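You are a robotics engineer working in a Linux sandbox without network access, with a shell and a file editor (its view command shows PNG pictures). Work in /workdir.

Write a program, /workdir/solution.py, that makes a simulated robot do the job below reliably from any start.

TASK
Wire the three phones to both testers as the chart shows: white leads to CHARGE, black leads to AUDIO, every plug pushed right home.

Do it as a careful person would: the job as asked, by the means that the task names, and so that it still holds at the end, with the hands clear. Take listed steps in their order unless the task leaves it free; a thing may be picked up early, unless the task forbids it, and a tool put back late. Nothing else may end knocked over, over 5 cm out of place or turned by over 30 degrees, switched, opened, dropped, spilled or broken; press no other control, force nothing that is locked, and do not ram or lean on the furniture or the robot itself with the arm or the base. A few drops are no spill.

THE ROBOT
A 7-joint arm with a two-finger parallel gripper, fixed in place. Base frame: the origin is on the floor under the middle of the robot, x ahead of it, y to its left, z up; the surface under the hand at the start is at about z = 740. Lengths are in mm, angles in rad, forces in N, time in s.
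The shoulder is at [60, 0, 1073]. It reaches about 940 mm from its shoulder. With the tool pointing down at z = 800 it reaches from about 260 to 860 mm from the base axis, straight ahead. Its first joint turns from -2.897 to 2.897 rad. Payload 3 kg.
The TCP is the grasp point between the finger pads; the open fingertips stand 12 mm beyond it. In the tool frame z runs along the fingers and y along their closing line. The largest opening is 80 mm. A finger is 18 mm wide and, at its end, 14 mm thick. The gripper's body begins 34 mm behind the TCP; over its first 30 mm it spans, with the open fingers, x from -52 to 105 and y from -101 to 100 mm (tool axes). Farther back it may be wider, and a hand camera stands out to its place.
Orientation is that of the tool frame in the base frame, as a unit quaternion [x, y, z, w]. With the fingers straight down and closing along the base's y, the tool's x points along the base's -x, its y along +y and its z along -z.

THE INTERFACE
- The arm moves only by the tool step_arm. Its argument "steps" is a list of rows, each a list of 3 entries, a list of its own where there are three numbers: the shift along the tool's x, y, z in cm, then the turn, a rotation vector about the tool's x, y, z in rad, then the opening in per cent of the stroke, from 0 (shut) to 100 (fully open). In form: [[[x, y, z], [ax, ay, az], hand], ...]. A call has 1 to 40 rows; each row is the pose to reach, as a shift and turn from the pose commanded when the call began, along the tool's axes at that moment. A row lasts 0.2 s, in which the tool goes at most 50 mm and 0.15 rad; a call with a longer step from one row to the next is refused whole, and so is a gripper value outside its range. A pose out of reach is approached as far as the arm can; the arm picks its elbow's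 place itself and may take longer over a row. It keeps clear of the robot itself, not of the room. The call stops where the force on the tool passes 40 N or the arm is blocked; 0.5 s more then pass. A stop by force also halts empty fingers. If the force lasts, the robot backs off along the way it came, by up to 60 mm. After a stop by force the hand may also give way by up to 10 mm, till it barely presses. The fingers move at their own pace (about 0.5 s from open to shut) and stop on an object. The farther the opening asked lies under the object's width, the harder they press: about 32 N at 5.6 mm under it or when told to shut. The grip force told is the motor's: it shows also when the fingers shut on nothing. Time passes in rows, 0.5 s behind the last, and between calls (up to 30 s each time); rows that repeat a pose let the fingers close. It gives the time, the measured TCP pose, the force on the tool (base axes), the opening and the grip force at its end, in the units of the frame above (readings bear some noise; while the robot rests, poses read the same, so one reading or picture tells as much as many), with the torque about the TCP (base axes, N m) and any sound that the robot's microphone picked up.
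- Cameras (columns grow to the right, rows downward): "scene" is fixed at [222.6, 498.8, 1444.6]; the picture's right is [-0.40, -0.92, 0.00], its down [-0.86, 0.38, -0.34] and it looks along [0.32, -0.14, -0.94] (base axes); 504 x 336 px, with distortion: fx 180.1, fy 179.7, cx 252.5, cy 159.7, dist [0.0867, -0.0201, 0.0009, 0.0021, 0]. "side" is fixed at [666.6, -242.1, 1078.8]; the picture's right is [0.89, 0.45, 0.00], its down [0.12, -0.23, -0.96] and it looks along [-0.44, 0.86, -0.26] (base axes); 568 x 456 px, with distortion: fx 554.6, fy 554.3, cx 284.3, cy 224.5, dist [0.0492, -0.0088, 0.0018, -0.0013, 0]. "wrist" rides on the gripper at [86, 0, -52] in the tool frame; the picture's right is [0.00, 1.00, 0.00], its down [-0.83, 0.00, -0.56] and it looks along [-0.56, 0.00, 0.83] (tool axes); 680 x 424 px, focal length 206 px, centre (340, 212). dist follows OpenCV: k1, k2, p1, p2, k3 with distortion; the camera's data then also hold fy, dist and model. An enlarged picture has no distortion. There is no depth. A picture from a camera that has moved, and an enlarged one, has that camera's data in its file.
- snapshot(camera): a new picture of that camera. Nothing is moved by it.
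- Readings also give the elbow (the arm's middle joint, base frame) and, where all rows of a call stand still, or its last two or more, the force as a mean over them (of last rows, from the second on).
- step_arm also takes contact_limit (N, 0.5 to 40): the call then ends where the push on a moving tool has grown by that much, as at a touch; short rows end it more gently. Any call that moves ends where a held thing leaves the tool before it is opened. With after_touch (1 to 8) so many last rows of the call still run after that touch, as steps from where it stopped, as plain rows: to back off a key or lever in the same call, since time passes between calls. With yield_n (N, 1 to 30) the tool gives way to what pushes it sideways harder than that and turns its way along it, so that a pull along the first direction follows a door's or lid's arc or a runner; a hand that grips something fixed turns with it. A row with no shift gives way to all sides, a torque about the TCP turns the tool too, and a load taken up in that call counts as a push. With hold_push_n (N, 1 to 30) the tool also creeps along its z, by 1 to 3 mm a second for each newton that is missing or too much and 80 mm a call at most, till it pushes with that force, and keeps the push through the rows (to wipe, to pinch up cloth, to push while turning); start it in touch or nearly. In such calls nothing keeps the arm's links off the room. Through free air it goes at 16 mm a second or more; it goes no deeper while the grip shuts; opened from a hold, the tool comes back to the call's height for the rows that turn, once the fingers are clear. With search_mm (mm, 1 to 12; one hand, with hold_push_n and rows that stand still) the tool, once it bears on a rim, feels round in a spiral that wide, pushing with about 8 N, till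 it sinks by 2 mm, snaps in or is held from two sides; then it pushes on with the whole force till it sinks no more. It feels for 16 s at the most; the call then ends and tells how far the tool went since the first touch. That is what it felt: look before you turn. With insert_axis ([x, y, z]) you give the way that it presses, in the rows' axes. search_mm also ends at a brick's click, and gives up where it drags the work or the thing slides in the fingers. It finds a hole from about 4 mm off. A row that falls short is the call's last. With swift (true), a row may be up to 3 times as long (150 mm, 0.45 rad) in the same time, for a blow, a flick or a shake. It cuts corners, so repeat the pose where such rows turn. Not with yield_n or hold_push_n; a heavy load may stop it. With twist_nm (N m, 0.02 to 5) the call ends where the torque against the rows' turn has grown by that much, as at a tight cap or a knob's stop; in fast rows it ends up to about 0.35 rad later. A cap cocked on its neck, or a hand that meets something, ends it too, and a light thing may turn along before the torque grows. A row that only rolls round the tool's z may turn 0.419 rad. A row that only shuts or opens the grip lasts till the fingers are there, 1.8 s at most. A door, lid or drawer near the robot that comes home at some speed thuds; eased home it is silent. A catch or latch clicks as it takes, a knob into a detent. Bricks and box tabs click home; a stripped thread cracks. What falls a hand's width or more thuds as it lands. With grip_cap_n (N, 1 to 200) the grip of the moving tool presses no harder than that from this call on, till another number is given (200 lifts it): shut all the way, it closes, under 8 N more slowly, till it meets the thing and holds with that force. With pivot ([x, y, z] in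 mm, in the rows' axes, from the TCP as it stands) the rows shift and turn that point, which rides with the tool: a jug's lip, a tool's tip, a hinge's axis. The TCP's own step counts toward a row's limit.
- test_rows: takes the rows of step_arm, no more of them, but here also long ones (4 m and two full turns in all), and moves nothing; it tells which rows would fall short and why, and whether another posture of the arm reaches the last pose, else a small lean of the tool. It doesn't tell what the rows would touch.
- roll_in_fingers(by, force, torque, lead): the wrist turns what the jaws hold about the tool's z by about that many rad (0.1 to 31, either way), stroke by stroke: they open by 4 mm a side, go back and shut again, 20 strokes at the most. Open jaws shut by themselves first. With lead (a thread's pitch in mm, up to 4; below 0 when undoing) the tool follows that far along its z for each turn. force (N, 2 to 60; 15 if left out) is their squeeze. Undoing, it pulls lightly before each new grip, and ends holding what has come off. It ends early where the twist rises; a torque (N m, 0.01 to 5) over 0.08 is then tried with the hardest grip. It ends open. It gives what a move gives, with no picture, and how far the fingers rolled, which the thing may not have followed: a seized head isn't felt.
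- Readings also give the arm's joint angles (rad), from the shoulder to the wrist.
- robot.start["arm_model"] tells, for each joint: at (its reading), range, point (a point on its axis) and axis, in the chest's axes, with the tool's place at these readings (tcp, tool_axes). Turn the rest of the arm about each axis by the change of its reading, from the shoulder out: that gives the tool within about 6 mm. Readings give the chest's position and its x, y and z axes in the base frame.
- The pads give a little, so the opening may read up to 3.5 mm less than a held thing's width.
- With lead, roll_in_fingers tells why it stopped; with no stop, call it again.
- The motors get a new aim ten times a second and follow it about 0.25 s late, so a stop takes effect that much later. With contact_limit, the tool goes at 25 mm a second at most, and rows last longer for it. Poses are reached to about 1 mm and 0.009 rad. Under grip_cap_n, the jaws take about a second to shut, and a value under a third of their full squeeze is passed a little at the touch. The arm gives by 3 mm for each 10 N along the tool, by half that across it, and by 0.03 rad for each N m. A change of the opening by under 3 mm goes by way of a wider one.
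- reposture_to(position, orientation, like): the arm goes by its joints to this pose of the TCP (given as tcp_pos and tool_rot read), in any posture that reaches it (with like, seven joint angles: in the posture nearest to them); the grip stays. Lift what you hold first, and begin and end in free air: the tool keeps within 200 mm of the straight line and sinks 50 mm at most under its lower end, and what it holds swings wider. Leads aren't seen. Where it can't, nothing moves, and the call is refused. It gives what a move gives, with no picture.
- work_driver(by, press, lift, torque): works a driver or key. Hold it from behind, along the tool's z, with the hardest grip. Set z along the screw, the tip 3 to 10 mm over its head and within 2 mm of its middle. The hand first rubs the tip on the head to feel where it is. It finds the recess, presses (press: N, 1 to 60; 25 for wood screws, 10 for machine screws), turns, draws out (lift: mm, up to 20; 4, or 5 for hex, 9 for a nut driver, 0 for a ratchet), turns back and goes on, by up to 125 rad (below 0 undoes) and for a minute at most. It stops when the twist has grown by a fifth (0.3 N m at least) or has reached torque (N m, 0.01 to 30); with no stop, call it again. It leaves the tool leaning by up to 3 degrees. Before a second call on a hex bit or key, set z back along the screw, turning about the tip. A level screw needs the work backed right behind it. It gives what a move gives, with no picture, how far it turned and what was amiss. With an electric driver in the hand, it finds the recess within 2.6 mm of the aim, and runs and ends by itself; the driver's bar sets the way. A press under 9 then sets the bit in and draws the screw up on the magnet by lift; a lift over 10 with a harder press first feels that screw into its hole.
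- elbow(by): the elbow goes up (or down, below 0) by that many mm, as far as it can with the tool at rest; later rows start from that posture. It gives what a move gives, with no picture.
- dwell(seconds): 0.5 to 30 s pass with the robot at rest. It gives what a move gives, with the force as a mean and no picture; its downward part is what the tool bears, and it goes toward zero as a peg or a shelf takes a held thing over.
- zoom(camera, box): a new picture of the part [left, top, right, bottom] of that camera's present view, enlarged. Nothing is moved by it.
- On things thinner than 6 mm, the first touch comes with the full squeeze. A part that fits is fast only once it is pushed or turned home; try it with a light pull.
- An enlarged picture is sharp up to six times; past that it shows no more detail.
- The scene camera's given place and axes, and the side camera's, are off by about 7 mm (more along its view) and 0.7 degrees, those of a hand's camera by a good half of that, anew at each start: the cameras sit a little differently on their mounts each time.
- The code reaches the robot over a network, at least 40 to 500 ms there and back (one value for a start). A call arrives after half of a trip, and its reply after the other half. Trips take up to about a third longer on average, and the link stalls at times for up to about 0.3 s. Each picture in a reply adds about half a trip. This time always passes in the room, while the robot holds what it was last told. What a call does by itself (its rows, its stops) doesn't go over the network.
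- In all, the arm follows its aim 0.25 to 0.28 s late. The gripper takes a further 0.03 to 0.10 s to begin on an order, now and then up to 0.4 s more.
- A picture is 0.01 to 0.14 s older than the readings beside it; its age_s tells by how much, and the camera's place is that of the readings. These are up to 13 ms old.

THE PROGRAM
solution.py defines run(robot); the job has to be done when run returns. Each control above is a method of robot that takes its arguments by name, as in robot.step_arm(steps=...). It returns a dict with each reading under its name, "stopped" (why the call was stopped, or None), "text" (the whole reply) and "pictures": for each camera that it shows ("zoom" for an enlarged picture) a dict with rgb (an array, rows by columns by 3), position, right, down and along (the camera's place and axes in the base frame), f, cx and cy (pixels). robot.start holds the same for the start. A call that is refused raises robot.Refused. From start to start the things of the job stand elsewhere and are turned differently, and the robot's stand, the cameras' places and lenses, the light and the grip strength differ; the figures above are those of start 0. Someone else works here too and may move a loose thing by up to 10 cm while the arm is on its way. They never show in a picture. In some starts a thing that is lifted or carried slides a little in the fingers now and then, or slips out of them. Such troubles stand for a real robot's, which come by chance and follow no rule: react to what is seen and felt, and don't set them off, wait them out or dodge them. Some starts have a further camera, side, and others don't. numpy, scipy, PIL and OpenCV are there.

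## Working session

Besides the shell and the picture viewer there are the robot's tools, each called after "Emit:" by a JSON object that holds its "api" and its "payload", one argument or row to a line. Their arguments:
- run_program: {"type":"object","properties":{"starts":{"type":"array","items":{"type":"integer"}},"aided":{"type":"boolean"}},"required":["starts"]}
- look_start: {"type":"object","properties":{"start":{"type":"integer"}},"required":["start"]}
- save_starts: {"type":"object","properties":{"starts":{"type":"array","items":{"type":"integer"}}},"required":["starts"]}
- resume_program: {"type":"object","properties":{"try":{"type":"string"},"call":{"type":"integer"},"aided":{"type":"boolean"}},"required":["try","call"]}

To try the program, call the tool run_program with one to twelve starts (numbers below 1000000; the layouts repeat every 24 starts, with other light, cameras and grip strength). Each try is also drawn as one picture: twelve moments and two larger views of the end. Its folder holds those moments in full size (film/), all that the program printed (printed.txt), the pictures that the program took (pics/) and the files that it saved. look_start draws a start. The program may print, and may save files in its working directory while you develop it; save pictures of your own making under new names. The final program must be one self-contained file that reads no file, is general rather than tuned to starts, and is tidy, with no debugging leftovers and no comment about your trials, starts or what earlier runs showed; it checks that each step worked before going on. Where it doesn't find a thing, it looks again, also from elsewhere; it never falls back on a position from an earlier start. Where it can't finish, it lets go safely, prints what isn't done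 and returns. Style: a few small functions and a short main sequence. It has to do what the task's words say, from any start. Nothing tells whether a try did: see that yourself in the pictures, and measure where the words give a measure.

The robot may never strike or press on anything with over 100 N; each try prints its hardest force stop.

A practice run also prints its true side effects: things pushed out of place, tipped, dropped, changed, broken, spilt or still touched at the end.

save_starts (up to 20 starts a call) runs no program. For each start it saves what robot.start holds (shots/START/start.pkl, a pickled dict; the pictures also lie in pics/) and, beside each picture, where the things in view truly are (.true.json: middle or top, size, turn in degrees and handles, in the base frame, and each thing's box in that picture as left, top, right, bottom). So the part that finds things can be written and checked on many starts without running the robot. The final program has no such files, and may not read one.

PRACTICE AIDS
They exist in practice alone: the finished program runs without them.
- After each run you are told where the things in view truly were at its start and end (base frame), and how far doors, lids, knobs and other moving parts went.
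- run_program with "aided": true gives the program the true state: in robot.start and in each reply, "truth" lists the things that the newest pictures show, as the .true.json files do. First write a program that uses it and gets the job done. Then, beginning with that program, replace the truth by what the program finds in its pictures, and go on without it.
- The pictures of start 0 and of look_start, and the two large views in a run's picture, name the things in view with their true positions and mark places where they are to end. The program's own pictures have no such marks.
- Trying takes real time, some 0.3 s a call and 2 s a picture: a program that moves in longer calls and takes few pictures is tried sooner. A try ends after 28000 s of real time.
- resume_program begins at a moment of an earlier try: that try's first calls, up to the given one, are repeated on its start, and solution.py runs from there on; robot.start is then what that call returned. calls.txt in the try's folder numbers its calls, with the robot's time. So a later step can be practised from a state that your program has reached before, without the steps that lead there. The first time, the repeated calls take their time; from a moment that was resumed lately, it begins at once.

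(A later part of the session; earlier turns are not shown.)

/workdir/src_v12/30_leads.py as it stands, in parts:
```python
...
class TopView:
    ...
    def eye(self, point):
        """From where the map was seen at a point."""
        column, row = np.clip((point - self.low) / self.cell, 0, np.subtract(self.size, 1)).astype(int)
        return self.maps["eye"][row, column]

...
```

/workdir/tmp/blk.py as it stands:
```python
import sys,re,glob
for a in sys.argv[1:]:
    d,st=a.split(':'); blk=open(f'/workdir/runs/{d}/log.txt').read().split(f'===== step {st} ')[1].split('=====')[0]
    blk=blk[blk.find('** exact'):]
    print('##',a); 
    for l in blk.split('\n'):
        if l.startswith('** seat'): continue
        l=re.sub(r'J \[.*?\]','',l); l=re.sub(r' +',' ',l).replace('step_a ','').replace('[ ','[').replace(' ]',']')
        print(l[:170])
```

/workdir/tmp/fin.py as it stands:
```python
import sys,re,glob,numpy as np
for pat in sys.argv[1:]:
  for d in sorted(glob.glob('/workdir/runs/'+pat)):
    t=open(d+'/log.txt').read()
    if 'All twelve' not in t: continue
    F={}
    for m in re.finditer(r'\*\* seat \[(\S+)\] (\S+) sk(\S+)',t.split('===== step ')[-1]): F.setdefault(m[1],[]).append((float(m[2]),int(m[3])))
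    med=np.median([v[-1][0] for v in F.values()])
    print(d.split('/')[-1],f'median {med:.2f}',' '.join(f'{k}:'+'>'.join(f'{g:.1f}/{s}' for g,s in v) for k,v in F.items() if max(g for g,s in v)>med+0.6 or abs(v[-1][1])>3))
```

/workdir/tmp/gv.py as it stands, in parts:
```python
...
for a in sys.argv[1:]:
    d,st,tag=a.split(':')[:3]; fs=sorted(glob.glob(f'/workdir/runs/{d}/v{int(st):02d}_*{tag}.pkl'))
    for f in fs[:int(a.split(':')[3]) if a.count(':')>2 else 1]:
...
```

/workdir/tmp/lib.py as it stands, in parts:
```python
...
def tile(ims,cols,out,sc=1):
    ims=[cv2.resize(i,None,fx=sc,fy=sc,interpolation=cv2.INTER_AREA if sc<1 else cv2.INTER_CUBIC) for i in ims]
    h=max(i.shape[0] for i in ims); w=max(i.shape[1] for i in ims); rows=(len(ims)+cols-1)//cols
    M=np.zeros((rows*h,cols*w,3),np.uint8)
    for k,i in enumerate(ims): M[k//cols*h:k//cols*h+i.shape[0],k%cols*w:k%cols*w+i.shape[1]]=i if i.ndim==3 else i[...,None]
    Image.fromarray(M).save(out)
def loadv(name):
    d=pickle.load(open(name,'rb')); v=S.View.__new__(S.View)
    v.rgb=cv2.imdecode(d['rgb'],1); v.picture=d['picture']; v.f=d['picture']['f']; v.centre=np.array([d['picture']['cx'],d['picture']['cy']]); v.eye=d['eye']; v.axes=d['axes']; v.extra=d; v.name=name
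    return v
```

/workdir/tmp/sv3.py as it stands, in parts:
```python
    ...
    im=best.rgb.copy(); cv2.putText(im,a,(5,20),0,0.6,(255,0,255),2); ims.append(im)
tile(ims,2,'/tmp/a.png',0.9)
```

Emit:
{"api": "run_program", "payload": {
  "starts": [288,289,290,291,293,294,297,299,301,305,306,311]
}}

```text
start 288: the program ran to its end; ended at 737 s after 506 calls; force stops 0; side effects: none; picture: runs/030_start288/film.png
truly, at the start (base frame, mm): white usb lead middle [69.0, 596.0, 743.0]; wide white plug middle [120.0, 713.0, 744.0], turned -30.0 degrees; slim white plug middle [148.0, 693.0, 743.0], turned -37.0 degrees; white usb lead middle [98.0, 587.0, 744.0]; wide white plug middle [192.0, 672.0, 744.0], turned -56.0 degrees; slim white plug middle [215.0, 637.0, 743.0], turned -58.0 degrees; white usb lead middle [172.0, 467.0, 742.0]; wide white plug middle [264.0, 555.0, 744.0], turned -56.0 degrees; slim white plug middle [287.0, 520.0, 743.0], turned -56.0 degrees; black audio lead middle [264.0, 381.0, 742.0]; black plug middle [311.0, 488.0, 744.0], turned -48.0 degrees; black plug middle [360.0, 483.0, 744.0], turned -34.0 degrees; black audio lead middle [302.0, 333.0, 743.0]; black plug middle [389.0, 428.0, 744.0], turned -48.0 degrees; black plug middle [414.0, 398.0, 744.0], turned -60.0 degrees; black audio lead middle [450.0, 238.0, 742.0]
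truly, at the end (base frame, mm): white usb lead middle [240.0, 607.0, 762.0]; wide white plug middle [200.0, 752.0, 775.0], turned -45.0 degrees; slim white plug middle [361.0, 592.0, 775.0], turned -45.0 degrees; white usb lead middle [228.0, 574.0, 754.0]; wide white plug middle [246.0, 706.0, 775.0], turned -44.0 degrees; slim white plug middle [300.0, 653.0, 775.0], turned -45.0 degrees; white usb lead middle [262.0, 556.0, 757.0]; wide white plug middle [223.0, 729.0, 775.0], turned -44.0 degrees; slim white plug middle [422.0, 531.0, 775.0], turned -46.0 degrees; black audio lead middle [374.0, 418.0, 756.0]; black plug middle [383.0, 575.0, 775.0], turned -44.0 degrees; black plug middle [528.0, 429.0, 775.0], turned -45.0 degrees; black audio lead middle [360.0, 425.0, 755.0]; black plug middle [444.0, 514.0, 775.0], turned -45.0 degrees; black plug middle [483.0, 474.0, 775.0], turned -45.0 degrees; black audio lead middle [350.0, 477.0, 761.0]
13 steps: All twelve plugs are home.

start 289: the program ran to its end; ended at 859 s after 517 calls; force stops 0; side effects: none; picture: runs/030_start289/film.png
truly, at the start (base frame, mm): white usb lead middle [155.0, 648.0, 742.0]; wide white plug middle [247.0, 736.0, 744.0], turned -56.0 degrees; slim white plug middle [271.0, 701.0, 743.0], turned -56.0 degrees; white usb lead middle [313.0, 391.0, 742.0]; wide white plug middle [363.0, 508.0, 744.0], turned -33.0 degrees; slim white plug middle [399.0, 485.0, 743.0], turned -33.0 degrees; white usb lead middle [277.0, 521.0, 742.0]; wide white plug middle [358.0, 619.0, 744.0], turned -49.0 degrees; slim white plug middle [386.0, 587.0, 743.0], turned -49.0 degrees; black audio lead middle [330.0, 461.0, 746.0]; black plug middle [447.0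, 517.0, 744.0], turned -76.0 degrees; black plug middle [457.0, 476.0, 744.0], turned -76.0 degrees; black audio lead middle [469.0, 301.0, 744.0]; black plug middle [509.0, 424.0, 744.0], turned -28.0 degrees; black plug middle [546.0, 405.0, 744.0], turned -29.0 degrees; black audio lead middle [468.0, 314.0, 743.0]
truly, at the end (base frame, mm): white usb lead middle [394.0, 560.0, 772.0]; wide white plug middle [329.0, 693.0, 775.0], turned -43.0 degrees; slim white plug middle [528.0, 496.0, 774.0], turned -45.0 degrees; white usb lead middle [308.0, 558.0, 758.0]; wide white plug middle [306.0, 717.0, 775.0], turned -45.0 degrees; slim white plug middle [467.0, 557.0, 775.0], turned -46.0 degrees; white usb lead middle [295.0, 555.0, 755.0]; wide white plug middle [352.0, 671.0, 775.0], turned -45.0 degrees; slim white plug middle [407.0, 617.0, 775.0], turned -45.0 degrees; black audio lead middle [443.0, 429.0, 759.0]; black plug middle [428.0, 600.0, 775.0], turned -45.0 degrees; black plug middle [612.0, 417.0, 775.0], turned -45.0 degrees; black audio lead middle [488.0, 363.0, 756.0]; black plug middle [550.0, 479.0, 775.0], turned -45.0 degrees; black plug middle [589.0, 439.0, 775.0], turned -45.0 degrees; black audio lead middle [489.0, 395.0, 759.0]
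14 steps: All twelve plugs are home.

start 290: the program ran to its end; ended at 955 s after 684 calls; force stops 0; side effects: none; picture: runs/030_start290/film.png
truly, at the start (base frame, mm): white usb lead middle [522.0, 383.0, 742.0]; wide white plug middle [649.0, 388.0, 744.0], turned -97.0 degrees; slim white plug middle [644.0, 346.0, 743.0], turned -97.0 degrees; white usb lead middle [437.0, 243.0, 742.0]; wide white plug middle [562.0, 265.0, 744.0], turned -89.0 degrees; slim white plug middle [562.0, 223.0, 743.0], turned -89.0 degrees; white usb lead middle [487.0, 138.0, 742.0]; wide white plug middle [612.0, 162.0, 744.0], turned -89.0 degrees; slim white plug middle [613.0, 120.0, 743.0], turned -89.0 degrees; black audio lead middle [481.0, 62.0, 742.0]; black plug middle [611.0, 72.0, 744.0], turned -95.0 degrees; black plug middle [607.0, 30.0, 744.0], turned -95.0 degrees; black audio lead middle [453.0, -16.0, 742.0]; black plug middle [583.0, -20.0, 744.0], turned -101.0 degrees; black plug middle [574.0, -61.0, 744.0], turned -101.0 degrees; black audio lead middle [536.0, -220.0, 742.0]
truly, at the end (base frame, mm): white usb lead middle [591.0, 179.0, 764.0]; wide white plug middle [673.0, 307.0, 775.0], turned -89.0 degrees; slim white plug middle [674.0, 28.0, 775.0], turned -91.0 degrees; white usb lead middle [552.0, 237.0, 752.0]; wide white plug middle [673.0, 275.0, 774.0], turned -89.0 degrees; slim white plug middle [674.0, 200.0, 775.0], turned -90.0 degrees; white usb lead middle [569.0, 211.0, 755.0]; wide white plug middle [673.0, 340.0, 774.0], turned -90.0 degrees; slim white plug middle [674.0, 112.0, 775.0], turned -90.0 degrees; black audio lead middle [560.0, -17.0, 756.0]; black plug middle [677.0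, 85.0, 775.0], turned -90.0 degrees; black plug middle [677.0, -120.0, 775.0], turned -90.0 degrees; black audio lead middle [554.0, -7.0, 755.0]; black plug middle [677.0, 0.0, 775.0], turned -90.0 degrees; black plug middle [677.0, -56.0, 775.0], turned -90.0 degrees; black audio lead middle [588.0, 39.0, 760.0]
18 steps: All twelve plugs are home.

start 291: the program ran to its end; ended at 1183 s after 614 calls; force stops 0; side effects: none; picture: runs/030_start291/film.png
truly, at the start (base frame, mm): white usb lead middle [72.0, 706.0, 742.0]; wide white plug middle [191.0, 752.0, 744.0], turned -78.0 degrees; slim white plug middle [199.0, 711.0, 743.0], turned -78.0 degrees; white usb lead middle [167.0, 593.0, 742.0]; wide white plug middle [242.0, 695.0, 744.0], turned -46.0 degrees; slim white plug middle [272.0, 666.0, 743.0], turned -46.0 degrees; white usb lead middle [238.0, 546.0, 742.0]; wide white plug middle [315.0, 647.0, 744.0], turned -47.0 degrees; slim white plug middle [343.0, 616.0, 743.0], turned -47.0 degrees; black audio lead middle [299.0, 456.0, 743.0]; black plug middle [364.0, 566.0, 744.0], turned -47.0 degrees; black plug middle [395.0, 545.0, 744.0], turned -43.0 degrees; black audio lead middle [316.0, 433.0, 744.0]; black plug middle [425.0, 504.0, 744.0], turned -64.0 degrees; black plug middle [441.0, 466.0, 744.0], turned -63.0 degrees; black audio lead middle [325.0, 358.0, 742.0]
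truly, at the end (base frame, mm): white usb lead middle [240.0, 627.0, 756.0]; wide white plug middle [235.0, 788.0, 775.0], turned -46.0 degrees; slim white plug middle [397.0, 627.0, 775.0], turned -45.0 degrees; white usb lead middle [286.0, 595.0, 758.0]; wide white plug middle [258.0, 765.0, 775.0], turned -44.0 degrees; slim white plug middle [458.0, 566.0, 775.0], turned -45.0 degrees; white usb lead middle [221.0, 630.0, 753.0]; wide white plug middle [281.0, 742.0, 774.0], turned -43.0 degrees; slim white plug middle [336.0, 688.0, 775.0], turned -45.0 degrees; black audio lead middle [399.0, 487.0, 755.0]; black plug middle [418.0, 610.0, 775.0], turned -45.0 degrees; black plug middle [564.0, 465.0, 775.0], turned -45.0 degrees; black audio lead middle [409.0, 461.0, 754.0]; black plug middle [479.0, 548.0, 775.0], turned -44.0 degrees; black plug middle [518.0, 510.0, 775.0], turned -45.0 degrees; black audio lead middle [398.0, 514.0, 757.0]
16 steps: All twelve plugs are home.

start 293: the program ran to its end; ended at 1860 s after 1387 calls; force stops 0; side effects: none; picture: runs/030_start293/film.png
truly, at the start (base frame, mm): white usb lead middle [84.0, 691.0, 742.0]; wide white plug middle [167.0, 787.0, 744.0], turned -50.0 degrees; slim white plug middle [194.0, 755.0, 743.0], turned -50.0 degrees; white usb lead middle [132.0, 601.0, 742.0]; wide white plug middle [238.0, 671.0, 744.0], turned -66.0 degrees; slim white plug middle [255.0, 632.0, 743.0], turned -66.0 degrees; white usb lead middle [212.0, 503.0, 742.0]; wide white plug middle [306.0, 588.0, 744.0], turned -58.0 degrees; slim white plug middle [329.0, 553.0, 743.0], turned -58.0 degrees; black audio lead middle [279.0, 459.0, 742.0]; black plug middle [372.0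, 549.0, 744.0], turned -56.0 degrees; black plug middle [396.0, 515.0, 744.0], turned -56.0 degrees; black audio lead middle [339.0, 404.0, 742.0]; black plug middle [441.0, 485.0, 744.0], turned -61.0 degrees; black plug middle [461.0, 448.0, 744.0], turned -61.0 degrees; black audio lead middle [557.0, 389.0, 742.0]
truly, at the end (base frame, mm): white usb lead middle [238.0, 628.0, 758.0]; wide white plug middle [236.0, 787.0, 775.0], turned -45.0 degrees; slim white plug middle [397.0, 627.0, 775.0], turned -45.0 degrees; white usb lead middle [232.0, 620.0, 754.0]; wide white plug middle [281.0, 742.0, 774.0], turned -45.0 degrees; slim white plug middle [336.0, 688.0, 775.0], turned -46.0 degrees; white usb lead middle [286.0, 594.0, 757.0]; wide white plug middle [259.0, 764.0, 775.0], turned -44.0 degrees; slim white plug middle [457.0, 567.0, 775.0], turned -47.0 degrees; black audio lead middle [420.0, 477.0, 753.0]; black plug middle [418.0, 610.0, 775.0], turned -45.0 degrees; black plug middle [563.0, 464.0, 775.0], turned -45.0 degrees; black audio lead middle [395.0, 463.0, 752.0]; black plug middle [478.0, 550.0, 775.0], turned -45.0 degrees; black plug middle [518.0, 510.0, 775.0], turned -45.0 degrees; black audio lead middle [402.0, 539.0, 768.0]
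45 steps: All twelve plugs are home.

start 294: the program ran to its end; ended at 833 s after 520 calls; force stops 0; side effects: none; picture: runs/030_start294/film.png
truly, at the start (base frame, mm): white usb lead middle [117.0, 677.0, 742.0]; wide white plug middle [236.0, 722.0, 744.0], turned -79.0 degrees; slim white plug middle [244.0, 681.0, 743.0], turned -79.0 degrees; white usb lead middle [188.0, 540.0, 742.0]; wide white plug middle [263.0, 643.0, 744.0], turned -46.0 degrees; slim white plug middle [292.0, 613.0, 743.0], turned -46.0 degrees; white usb lead middle [289.0, 477.0, 742.0]; wide white plug middle [356.0, 585.0, 744.0], turned -41.0 degrees; slim white plug middle [387.0, 557.0, 743.0], turned -41.0 degrees; black audio lead middle [363.0, 417.0, 742.0]; black plug middle [425.0, 531.0, 744.0], turned -37.0 degrees; black plug middle [458.0, 506.0, 744.0], turned -37.0 degrees; black audio lead middle [424.0, 348.0, 742.0]; black plug middle [484.0, 463.0, 744.0], turned -37.0 degrees; black plug middle [518.0, 438.0, 744.0], turned -37.0 degrees; black audio lead middle [428.0, 256.0, 742.0]
truly, at the end (base frame, mm): white usb lead middle [364.0, 550.0, 764.0]; wide white plug middle [294.0, 729.0, 775.0], turned -42.0 degrees; slim white plug middle [493.0, 531.0, 774.0], turned -43.0 degrees; white usb lead middle [256.0, 594.0, 754.0]; wide white plug middle [316.0, 706.0, 775.0], turned -44.0 degrees; slim white plug middle [370.0, 653.0, 775.0], turned -45.0 degrees; white usb lead middle [292.0, 592.0, 759.0]; wide white plug middle [271.0, 752.0, 775.0], turned -45.0 degrees; slim white plug middle [431.0, 592.0, 775.0], turned -45.0 degrees; black audio lead middle [435.0, 454.0, 760.0]; black plug middle [453.0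, 575.0, 775.0], turned -45.0 degrees; black plug middle [599.0, 430.0, 775.0], turned -45.0 degrees; black audio lead middle [445.0, 407.0, 753.0]; black plug middle [514.0, 514.0, 775.0], turned -45.0 degrees; black plug middle [553.0, 475.0, 775.0], turned -45.0 degrees; black audio lead middle [411.0, 466.0, 758.0]
13 steps: All twelve plugs are home.

start 297: the program ran to its end; ended at 845 s after 529 calls; force stops 0; side effects: none; picture: runs/030_start297/film.png
truly, at the start (base frame, mm): white usb lead middle [94.0, 689.0, 742.0]; wide white plug middle [177.0, 784.0, 744.0], turned -51.0 degrees; slim white plug middle [204.0, 752.0, 743.0], turned -51.0 degrees; white usb lead middle [141.0, 496.0, 742.0]; wide white plug middle [236.0, 580.0, 744.0], turned -58.0 degrees; slim white plug middle [258.0, 545.0, 743.0], turned -58.0 degrees; white usb lead middle [223.0, 420.0, 743.0]; wide white plug middle [287.0, 525.0, 744.0], turned -51.0 degrees; slim white plug middle [325.0, 502.0, 744.0], turned -42.0 degrees; black audio lead middle [272.0, 422.0, 743.0]; black plug middle [375.0, 502.0, 744.0], turned -62.0 degrees; black plug middle [394.0, 465.0, 744.0], turned -63.0 degrees; black audio lead middle [390.0, 331.0, 743.0]; black plug middle [455.0, 440.0, 744.0], turned -43.0 degrees; black plug middle [490.0, 418.0, 744.0], turned -35.0 degrees; black audio lead middle [322.0, 244.0, 742.0]
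truly, at the end (base frame, mm): white usb lead middle [313.0, 548.0, 768.0]; wide white plug middle [259.0, 694.0, 775.0], turned -45.0 degrees; slim white plug middle [458.0, 495.0, 775.0], turned -45.0 degrees; white usb lead middle [225.0, 555.0, 753.0]; wide white plug middle [281.0, 671.0, 775.0], turned -44.0 degrees; slim white plug middle [336.0, 617.0, 775.0], turned -45.0 degrees; white usb lead middle [249.0, 550.0, 756.0]; wide white plug middle [236.0, 717.0, 775.0], turned -44.0 degrees; slim white plug middle [396.0, 556.0, 775.0], turned -45.0 degrees; black audio lead middle [392.0, 416.0, 758.0]; black plug middle [418.0, 540.0, 775.0], turned -45.0 degrees; black plug middle [564.0, 394.0, 775.0], turned -45.0 degrees; black audio lead middle [403.0, 377.0, 754.0]; black plug middle [479.0, 478.0, 775.0], turned -44.0 degrees; black plug middle [518.0, 439.0, 775.0], turned -44.0 degrees; black audio lead middle [373.0, 430.0, 757.0]
14 steps: All twelve plugs are home.

start 299: the program ran to its end; ended at 880 s after 557 calls; force stops 0; side effects: none; picture: runs/030_start299/film.png
truly, at the start (base frame, mm): white usb lead middle [671.0, 376.0, 742.0]; wide white plug middle [784.0, 435.0, 744.0], turned -72.0 degrees; slim white plug middle [797.0, 395.0, 743.0], turned -72.0 degrees; white usb lead middle [568.0, 309.0, 742.0]; wide white plug middle [693.0, 288.0, 744.0], turned -109.0 degrees; slim white plug middle [679.0, 248.0, 743.0], turned -109.0 degrees; white usb lead middle [557.0, 170.0, 742.0]; wide white plug middle [684.0, 173.0, 744.0], turned -99.0 degrees; slim white plug middle [678.0, 131.0, 743.0], turned -99.0 degrees; black audio lead middle [572.0, 39.0, 742.0]; black plug middle [688.0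, 97.0, 744.0], turned -73.0 degrees; black plug middle [701.0, 57.0, 744.0], turned -73.0 degrees; black audio lead middle [579.0, -90.0, 742.0]; black plug middle [668.0, 5.0, 744.0], turned -60.0 degrees; black plug middle [697.0, -35.0, 744.0], turned -58.0 degrees; black audio lead middle [534.0, -67.0, 744.0]
truly, at the end (base frame, mm): white usb lead middle [711.0, 166.0, 768.0]; wide white plug middle [773.0, 308.0, 775.0], turned -89.0 degrees; slim white plug middle [774.0, 26.0, 775.0], turned -90.0 degrees; white usb lead middle [652.0, 225.0, 753.0]; wide white plug middle [773.0, 275.0, 775.0], turned -87.0 degrees; slim white plug middle [774.0, 199.0, 774.0], turned -90.0 degrees; white usb lead middle [663.0, 225.0, 757.0]; wide white plug middle [773.0, 340.0, 775.0], turned -90.0 degrees; slim white plug middle [774.0, 114.0, 775.0], turned -91.0 degrees; black audio lead middle [669.0, 44.0, 757.0]; black plug middle [777.0, 172.0, 775.0], turned -90.0 degrees; black plug middle [776.0, -88.0, 775.0], turned -90.0 degrees; black audio lead middle [653.0, -46.0, 754.0]; black plug middle [777.0, -1.0, 775.0], turned -89.0 degrees; black plug middle [777.0, -56.0, 775.0], turned -90.0 degrees; black audio lead middle [677.0, -17.0, 759.0]
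14 steps: All twelve plugs are home.

start 301: the program ran to its end; ended at 781 s after 457 calls; force stops 0; side effects: none; picture: runs/030_start301/film.png
truly, at the start (base frame, mm): white usb lead middle [130.0, 531.0, 742.0]; wide white plug middle [192.0, 642.0, 744.0], turned -39.0 degrees; slim white plug middle [225.0, 616.0, 743.0], turned -39.0 degrees; white usb lead middle [185.0, 463.0, 742.0]; wide white plug middle [263.0, 563.0, 744.0], turned -48.0 degrees; slim white plug middle [292.0, 532.0, 743.0], turned -48.0 degrees; white usb lead middle [253.0, 432.0, 744.0]; wide white plug middle [356.0, 505.0, 744.0], turned -66.0 degrees; slim white plug middle [376.0, 469.0, 743.0], turned -62.0 degrees; black audio lead middle [294.0, 408.0, 742.0]; black plug middle [418.0, 448.0, 744.0], turned -80.0 degrees; black plug middle [423.0, 407.0, 744.0], turned -79.0 degrees; black audio lead middle [371.0, 269.0, 742.0]; black plug middle [455.0, 369.0, 744.0], turned -49.0 degrees; black plug middle [482.0, 337.0, 744.0], turned -49.0 degrees; black audio lead middle [488.0, 167.0, 742.0]
truly, at the end (base frame, mm): white usb lead middle [352.0, 480.0, 762.0]; wide white plug middle [294.0, 658.0, 775.0], turned -44.0 degrees; slim white plug middle [493.0, 460.0, 774.0], turned -44.0 degrees; white usb lead middle [256.0, 524.0, 754.0]; wide white plug middle [316.0, 636.0, 775.0], turned -45.0 degrees; slim white plug middle [371.0, 582.0, 775.0], turned -45.0 degrees; white usb lead middle [289.0, 520.0, 758.0]; wide white plug middle [271.0, 681.0, 775.0], turned -45.0 degrees; slim white plug middle [431.0, 522.0, 775.0], turned -46.0 degrees; black audio lead middle [430.0, 395.0, 760.0]; black plug middle [453.0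, 505.0, 775.0], turned -45.0 degrees; black plug middle [599.0, 359.0, 775.0], turned -45.0 degrees; black audio lead middle [422.0, 380.0, 754.0]; black plug middle [514.0, 444.0, 775.0], turned -46.0 degrees; black plug middle [554.0, 404.0, 775.0], turned -45.0 degrees; black audio lead middle [421.0, 406.0, 760.0]
12 steps: All twelve plugs are home.

start 305: the program ran to its end; ended at 734 s after 478 calls; force stops 0; side effects: none; picture: runs/030_start305/film.png
truly, at the start (base frame, mm): white usb lead middle [152.0, 565.0, 742.0]; wide white plug middle [223.0, 670.0, 744.0], turned -44.0 degrees; slim white plug middle [253.0, 641.0, 743.0], turned -44.0 degrees; white usb lead middle [222.0, 480.0, 743.0]; wide white plug middle [295.0, 584.0, 744.0], turned -46.0 degrees; slim white plug middle [324.0, 554.0, 743.0], turned -46.0 degrees; white usb lead middle [253.0, 545.0, 742.0]; wide white plug middle [344.0, 638.0, 744.0], turned -54.0 degrees; slim white plug middle [364.0, 600.0, 743.0], turned -53.0 degrees; black audio lead middle [322.0, 432.0, 742.0]; black plug middle [431.0, 503.0, 744.0], turned -66.0 degrees; black plug middle [448.0, 464.0, 744.0], turned -66.0 degrees; black audio lead middle [348.0, 337.0, 742.0]; black plug middle [456.0, 409.0, 744.0], turned -65.0 degrees; black plug middle [473.0, 371.0, 744.0], turned -65.0 degrees; black audio lead middle [523.0, 264.0, 742.0]
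truly, at the end (base frame, mm): white usb lead middle [310.0, 557.0, 757.0]; wide white plug middle [306.0, 717.0, 775.0], turned -45.0 degrees; slim white plug middle [468.0, 556.0, 775.0], turned -45.0 degrees; white usb lead middle [310.0, 545.0, 755.0]; wide white plug middle [352.0, 671.0, 775.0], turned -45.0 degrees; slim white plug middle [406.0, 618.0, 775.0], turned -45.0 degrees; white usb lead middle [356.0, 526.0, 759.0]; wide white plug middle [329.0, 694.0, 775.0], turned -45.0 degrees; slim white plug middle [528.0, 496.0, 775.0], turned -45.0 degrees; black audio lead middle [463.0, 423.0, 757.0]; black plug middle [489.0, 539.0, 775.0], turned -45.0 degrees; black plug middle [634.0, 394.0, 775.0], turned -45.0 degrees; black audio lead middle [471.0, 384.0, 755.0]; black plug middle [550.0, 479.0, 775.0], turned -44.0 degrees; black plug middle [589.0, 439.0, 775.0], turned -45.0 degrees; black audio lead middle [459.0, 440.0, 760.0]
12 steps: All twelve plugs are home.

start 306: the program ran to its end; ended at 1521 s after 752 calls; force stops 0; side effects: none; picture: runs/030_start306/film.png
truly, at the start (base frame, mm): white usb lead middle [153.0, 640.0, 742.0]; wide white plug middle [249.0, 724.0, 744.0], turned -59.0 degrees; slim white plug middle [271.0, 688.0, 743.0], turned -59.0 degrees; white usb lead middle [245.0, 475.0, 742.0]; wide white plug middle [328.0, 571.0, 744.0], turned -51.0 degrees; slim white plug middle [355.0, 538.0, 743.0], turned -51.0 degrees; white usb lead middle [299.0, 369.0, 742.0]; wide white plug middle [357.0, 482.0, 744.0], turned -37.0 degrees; slim white plug middle [390.0, 457.0, 743.0], turned -37.0 degrees; black audio lead middle [360.0, 340.0, 742.0]; black plug middle [442.0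, 441.0, 744.0], turned -48.0 degrees; black plug middle [470.0, 409.0, 744.0], turned -48.0 degrees; black audio lead middle [410.0, 250.0, 742.0]; black plug middle [473.0, 365.0, 744.0], turned -38.0 degrees; black plug middle [506.0, 338.0, 744.0], turned -39.0 degrees; black audio lead middle [418.0, 174.0, 743.0]
truly, at the end (base frame, mm): white usb lead middle [380.0, 479.0, 769.0]; wide white plug middle [329.0, 624.0, 775.0], turned -45.0 degrees; slim white plug middle [527.0, 426.0, 775.0], turned -48.0 degrees; white usb lead middle [285.0, 496.0, 753.0]; wide white plug middle [352.0, 600.0, 775.0], turned -44.0 degrees; slim white plug middle [406.0, 547.0, 774.0], turned -46.0 degrees; white usb lead middle [307.0, 492.0, 755.0]; wide white plug middle [306.0, 646.0, 775.0], turned -46.0 degrees; slim white plug middle [467.0, 486.0, 775.0], turned -45.0 degrees; black audio lead middle [471.0, 340.0, 757.0]; black plug middle [489.0, 469.0, 775.0], turned -45.0 degrees; black plug middle [634.0, 323.0, 775.0], turned -45.0 degrees; black audio lead middle [464.0, 353.0, 754.0]; black plug middle [549.0, 409.0, 775.0], turned -45.0 degrees; black plug middle [589.0, 369.0, 775.0], turned 48.0 degrees; black audio lead middle [470.0, 374.0, 762.0]
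19 steps: All twelve plugs are home.

start 311: the program ran to its end; ended at 891 s after 575 calls; force stops 0; side effects: none; picture: runs/030_start311/film.png
truly, at the start (base frame, mm): white usb lead middle [-39.0, 654.0, 742.0]; wide white plug middle [24.0, 764.0, 744.0], turned -40.0 degrees; slim white plug middle [57.0, 737.0, 743.0], turned -40.0 degrees; white usb lead middle [109.0, 603.0, 743.0]; wide white plug middle [125.0, 729.0, 744.0], turned -18.0 degrees; slim white plug middle [166.0, 717.0, 743.0], turned -17.0 degrees; white usb lead middle [74.0, 613.0, 743.0]; wide white plug middle [192.0, 677.0, 744.0], turned -60.0 degrees; slim white plug middle [193.0, 619.0, 743.0], turned -74.0 degrees; black audio lead middle [180.0, 510.0, 742.0]; black plug middle [260.0, 612.0, 744.0], turned -47.0 degrees; black plug middle [288.0, 582.0, 744.0], turned -47.0 degrees; black audio lead middle [235.0, 401.0, 742.0]; black plug middle [298.0, 516.0, 744.0], turned -38.0 degrees; black plug middle [331.0, 490.0, 744.0], turned -38.0 degrees; black audio lead middle [494.0, 391.0, 742.0]
truly, at the end (base frame, mm): white usb lead middle [131.0, 664.0, 757.0]; wide white plug middle [129.0, 823.0, 775.0], turned -45.0 degrees; slim white plug middle [290.0, 663.0, 775.0], turned -46.0 degrees; white usb lead middle [177.0, 664.0, 762.0]; wide white plug middle [152.0, 800.0, 775.0], turned -44.0 degrees; slim white plug middle [350.0, 603.0, 775.0], turned -48.0 degrees; white usb lead middle [150.0, 661.0, 753.0]; wide white plug middle [175.0, 778.0, 775.0], turned -45.0 degrees; slim white plug middle [229.0, 723.0, 775.0], turned -45.0 degrees; black audio lead middle [268.0, 539.0, 755.0]; black plug middle [251.0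, 707.0, 775.0], turned -44.0 degrees; black plug middle [435.0, 523.0, 775.0], turned -45.0 degrees; black audio lead middle [306.0, 474.0, 754.0]; black plug middle [372.0, 585.0, 775.0], turned -45.0 degrees; black plug middle [412.0, 545.0, 775.0], turned -45.0 degrees; black audio lead middle [326.0, 498.0, 759.0]
15 steps: All twelve plugs are home.
```

```bash
cd /workdir/tmp; python fin.py '030*' | cut -c1-200; python steps.py '030_start293:0-45' '030_start306:0-19' | cut -c1-150
```

```text
030_start288 median -0.10 w166:0.6/3>0.0/0
030_start289 median -0.10 s-83:0.7/0>-0.3/0 j-110:0.7/0>-0.6/0
030_start290 median -0.10 
030_start291 median 0.15 w230:0.8/3>0.6/-2 w166:1.0/0>0.9/-2>0.9/2
030_start293 median 0.00 
030_start294 median 0.05 
030_start297 median -0.20 w230:1.2/0>0.7/0 w198:0.4/0 w166:1.1/0>0.7/0 s3:0.4/0
030_start299 median 0.05 w230:0.7/5>0.2/1 w198:0.8/5>0.1/0
030_start301 median -0.20 s-83:0.6/2>0.1/1
030_start305 median -0.30 
030_start306 median 0.10 
030_start311 median 0.30 w198:0.9/3>0.5/0
##### 030_start293 45 steps ['PRINT All twelve plugs are home.']
1 w(-81,142,-23|93)>[w166] x100 
2 s(-94,101,-11|100)>[s89] x100 
3 j(-74,-36,-9|93)>[j-24] x84 
4 j(-81,-78,0|87)>[j-230] x94 
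5 s(-101,-4,-13|100)>[s-83] x100 
6 w(-88,41,2|93)>[w198] x99 S 
7 s(-53,235,-9|92)>[s3] x99 
8 w(-67,269,49|99)>[w230] x100 sk-0.15  
9 j(-71,-132,-15|92)>[j-110] x85 
10 j(-82,-173,-9|77)>[j-166] x94 
11 j(76,-280,-9|98)>[j-198] x97 CABLE  
12 j(-13,-327,-11|99)>[j-198] x99 sk0.15  
13 j(-28,-238,-26|75)>[j62] x60@z6.9 CABLE e-12,-24  !the fingers shut to 0.0 mm 
14 j(-27,-237,-39|72)>[j62] x76 CABLE e-16,-20  !the fingers shut to 0.2 mm 
15 j(-17,-226,-30|65)>[j62] x46 
16 j(-20,-226,-38|85)>[j62] x52 CABLE sk0.15 e-24,-20  !the fingers shut to 0.0 mm 
17 j(-7,-223,-34|43)>[j62] x38 
18 j(-140,-146,163|38)>[j62] ODD x34@z17.1 
19 [j-166]None [j-166]None [j-198]None [j-198]None [j-198]None PUSH j(-81,-179,157|52)>[j-198] ODD x26@z9.8 (16 seats)
20 j(-203,-132,167|47)>[j-198] ODD x40 
21 j(-10,-222,-37|55)>[j-198] ODD x39 
22 j(-78,-180,161|54)>[j-198] ODD x28@z28.5 
23 [j-198]None [j-198]None [j-198]None j(-193,-131,161|37)>[j-198] ODD x35@z7.7 (13 seats)
24 j(-9,-222,-37|58)>[j-198] ODD x37 CABLE e-16,-16 c15 !the fingers shut to 0.0 mm 
25 j(-5,-226,-39|45)>[j-198] ODD x32 
26 j(-116,-153,161|33)>[j-198] ODD x45@z19.2 
27 [j-198]None [j-198]None [j-198]None PUSH [w166]0.90 PUSH j(-61,-185,-32|44)>[j-198] ODD x31@z11.5 (15 seats)
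28 j(-7,-225,-39|43)>[j-198] ODD x35 
29 j(-97,-160,-5|32)>[j-198] ODD x32@z9.8 
30 j(-46,-189,-28|46)>[j-198] ODD x22@z17.9 
31 [j-166]None [j-166]None [j-198]None [j-198]None [j-198]None j(-184,-141,172|38)>[j-198] ODD x44 CABLE sk0.15 e-4,-24 c1 !the fingers shut to 0.2 mm
32 j(-116,-143,-6|34)>[j-198] ODD x52@z24.3 PLUG  !the fingers shut to 0.0 mm 
33 j(-14,-219,-32|48)>[j-198] ODD x33 
34 j(-108,-152,-19|37)>[j-198] ODD x58@z15.5 PLUG e-12,-20 c14 !the fingers shut to 0.0 mm 
35 j(-29,-225,-45|73)>[j-198] ODD x67 CABLE sk0.30 e-16,-12  !the fingers shut to 0.1 mm 
36 j(-23,-226,-45|75)>[j-198] ODD x62@z7.8 CABLE e-12,-16 c3 !the fingers shut to 0.3 mm 
37 j(-26,-216,-47|51)>[j-198] ODD x34 
38 j(-109,-124,144|32)>[j-198] ODD x37@z26.9 
39 [j-166]None [j-166]None [j-198]None [j-198]None j(-57,-181,-43|37)>[j62] x40 (15 seats)
40 j(-28,-213,-47|59)>[j62] x31 
41 j(-109,-123,144|35)>[j62] ODD x38@z24.9 
42 j(-90,-150,135|42)>[j62] ODD x43@z30.7 PLUG e12,8 c3 !the fingers shut to 2.1 mm 
43 j(-84,-149,-34|30)>[j62] ODD x33@z25.7 
44 DRAW [j-198] POP 
45 j(-44,-202,-17|57)>[j62] x71 e-8,-16  (23 seats)
##### 030_start306 19 steps ['PRINT All twelve plugs are home.']
1 s(-74,38,9|100)>[s3] x100 
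2 w(-80,80,5|99)>[w230] x99 S 
3 w(-37,160,-4|99)>[w166] x100 
4 s(-42,118,-2|100)>[s89] x100 S 
5 j(-138,-199,-17|88)>[j-198] x98 
6 j(-126,-235,2|81)>[j62] x99 
7 j(-54,-53,-2|99)>[j-230] x98 
8 j(-48,-11,-13|84)>[j-24] x85 e4,-12 c15 
9 j(-79,-129,6|67)>[j-166] x79 CABLE e0,-16 c1 
10 w(14,323,-15|90)>[w198] x100 S 
11 s(3,285,9|100)>[s-83] x100 sk-0.30  
12 j(-82,-78,2|81)>[j-166] ODD x84 CABLE  
13 j(-86,-162,-88|59)>[j-166] x60 CABLE sk0.15 e12,8 c6 ROOM !the lead is caught, or has slipped o 
14 j(-89,-30,81|62)>[j-110] x78@z7.0 e8,-12  
15 j(-58,-175,-105|62)>[j-166] x84 CABLE sk0.15 e-4,-4  
16 j(-83,-174,11|52)>[j-166] x76 S S S pushed False False  S S S pushed False False  !the plug did not go in [j-166]None [j-166]None [j-166]None 
17 j(-54,-110,62|92)>[j-166] x81@z11.5 sk-0.45  DOWN8.4 
18 j(-84,-178,6|51)>[j-166] x71 S S S pushed False False  S S S pushed False False  !the plug did not go in [j-166]None [j-166]None [j-166]None 
19 j(-57,-212,0|66)>[j-166] x93 e-16,-8  (12 seats)
```

```bash
cd /workdir/tmp; cat > sv4.py <<'E'
from lib import *
ims=[]
for a in sys.argv[1:]:
    d,st,tag,ks=a.split(':'); fs=sorted(glob.glob(f'/workdir/runs/{d}/v{int(st):02d}_*{tag}.pkl'))
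    for k in ks.split(','):
        v=loadv(fs[int(k)]); im=v.rgb.copy(); cv2.putText(im,f'{a} {k} y{v.eye[1]:.0f}',(5,20),0,0.6,(255,0,255),2); ims.append(im)
tile(ims,3,'/tmp/a.png',0.8)
E
python blk.py 030_start293:19 | grep '\*\* seat\|push again' | tail -9; python sv4.py 030_start293:13:hover:0,1 030_start293:14:hover:0 030_start293:19:seat:9,10,11,12,13,14
```

```text
(no output)
```

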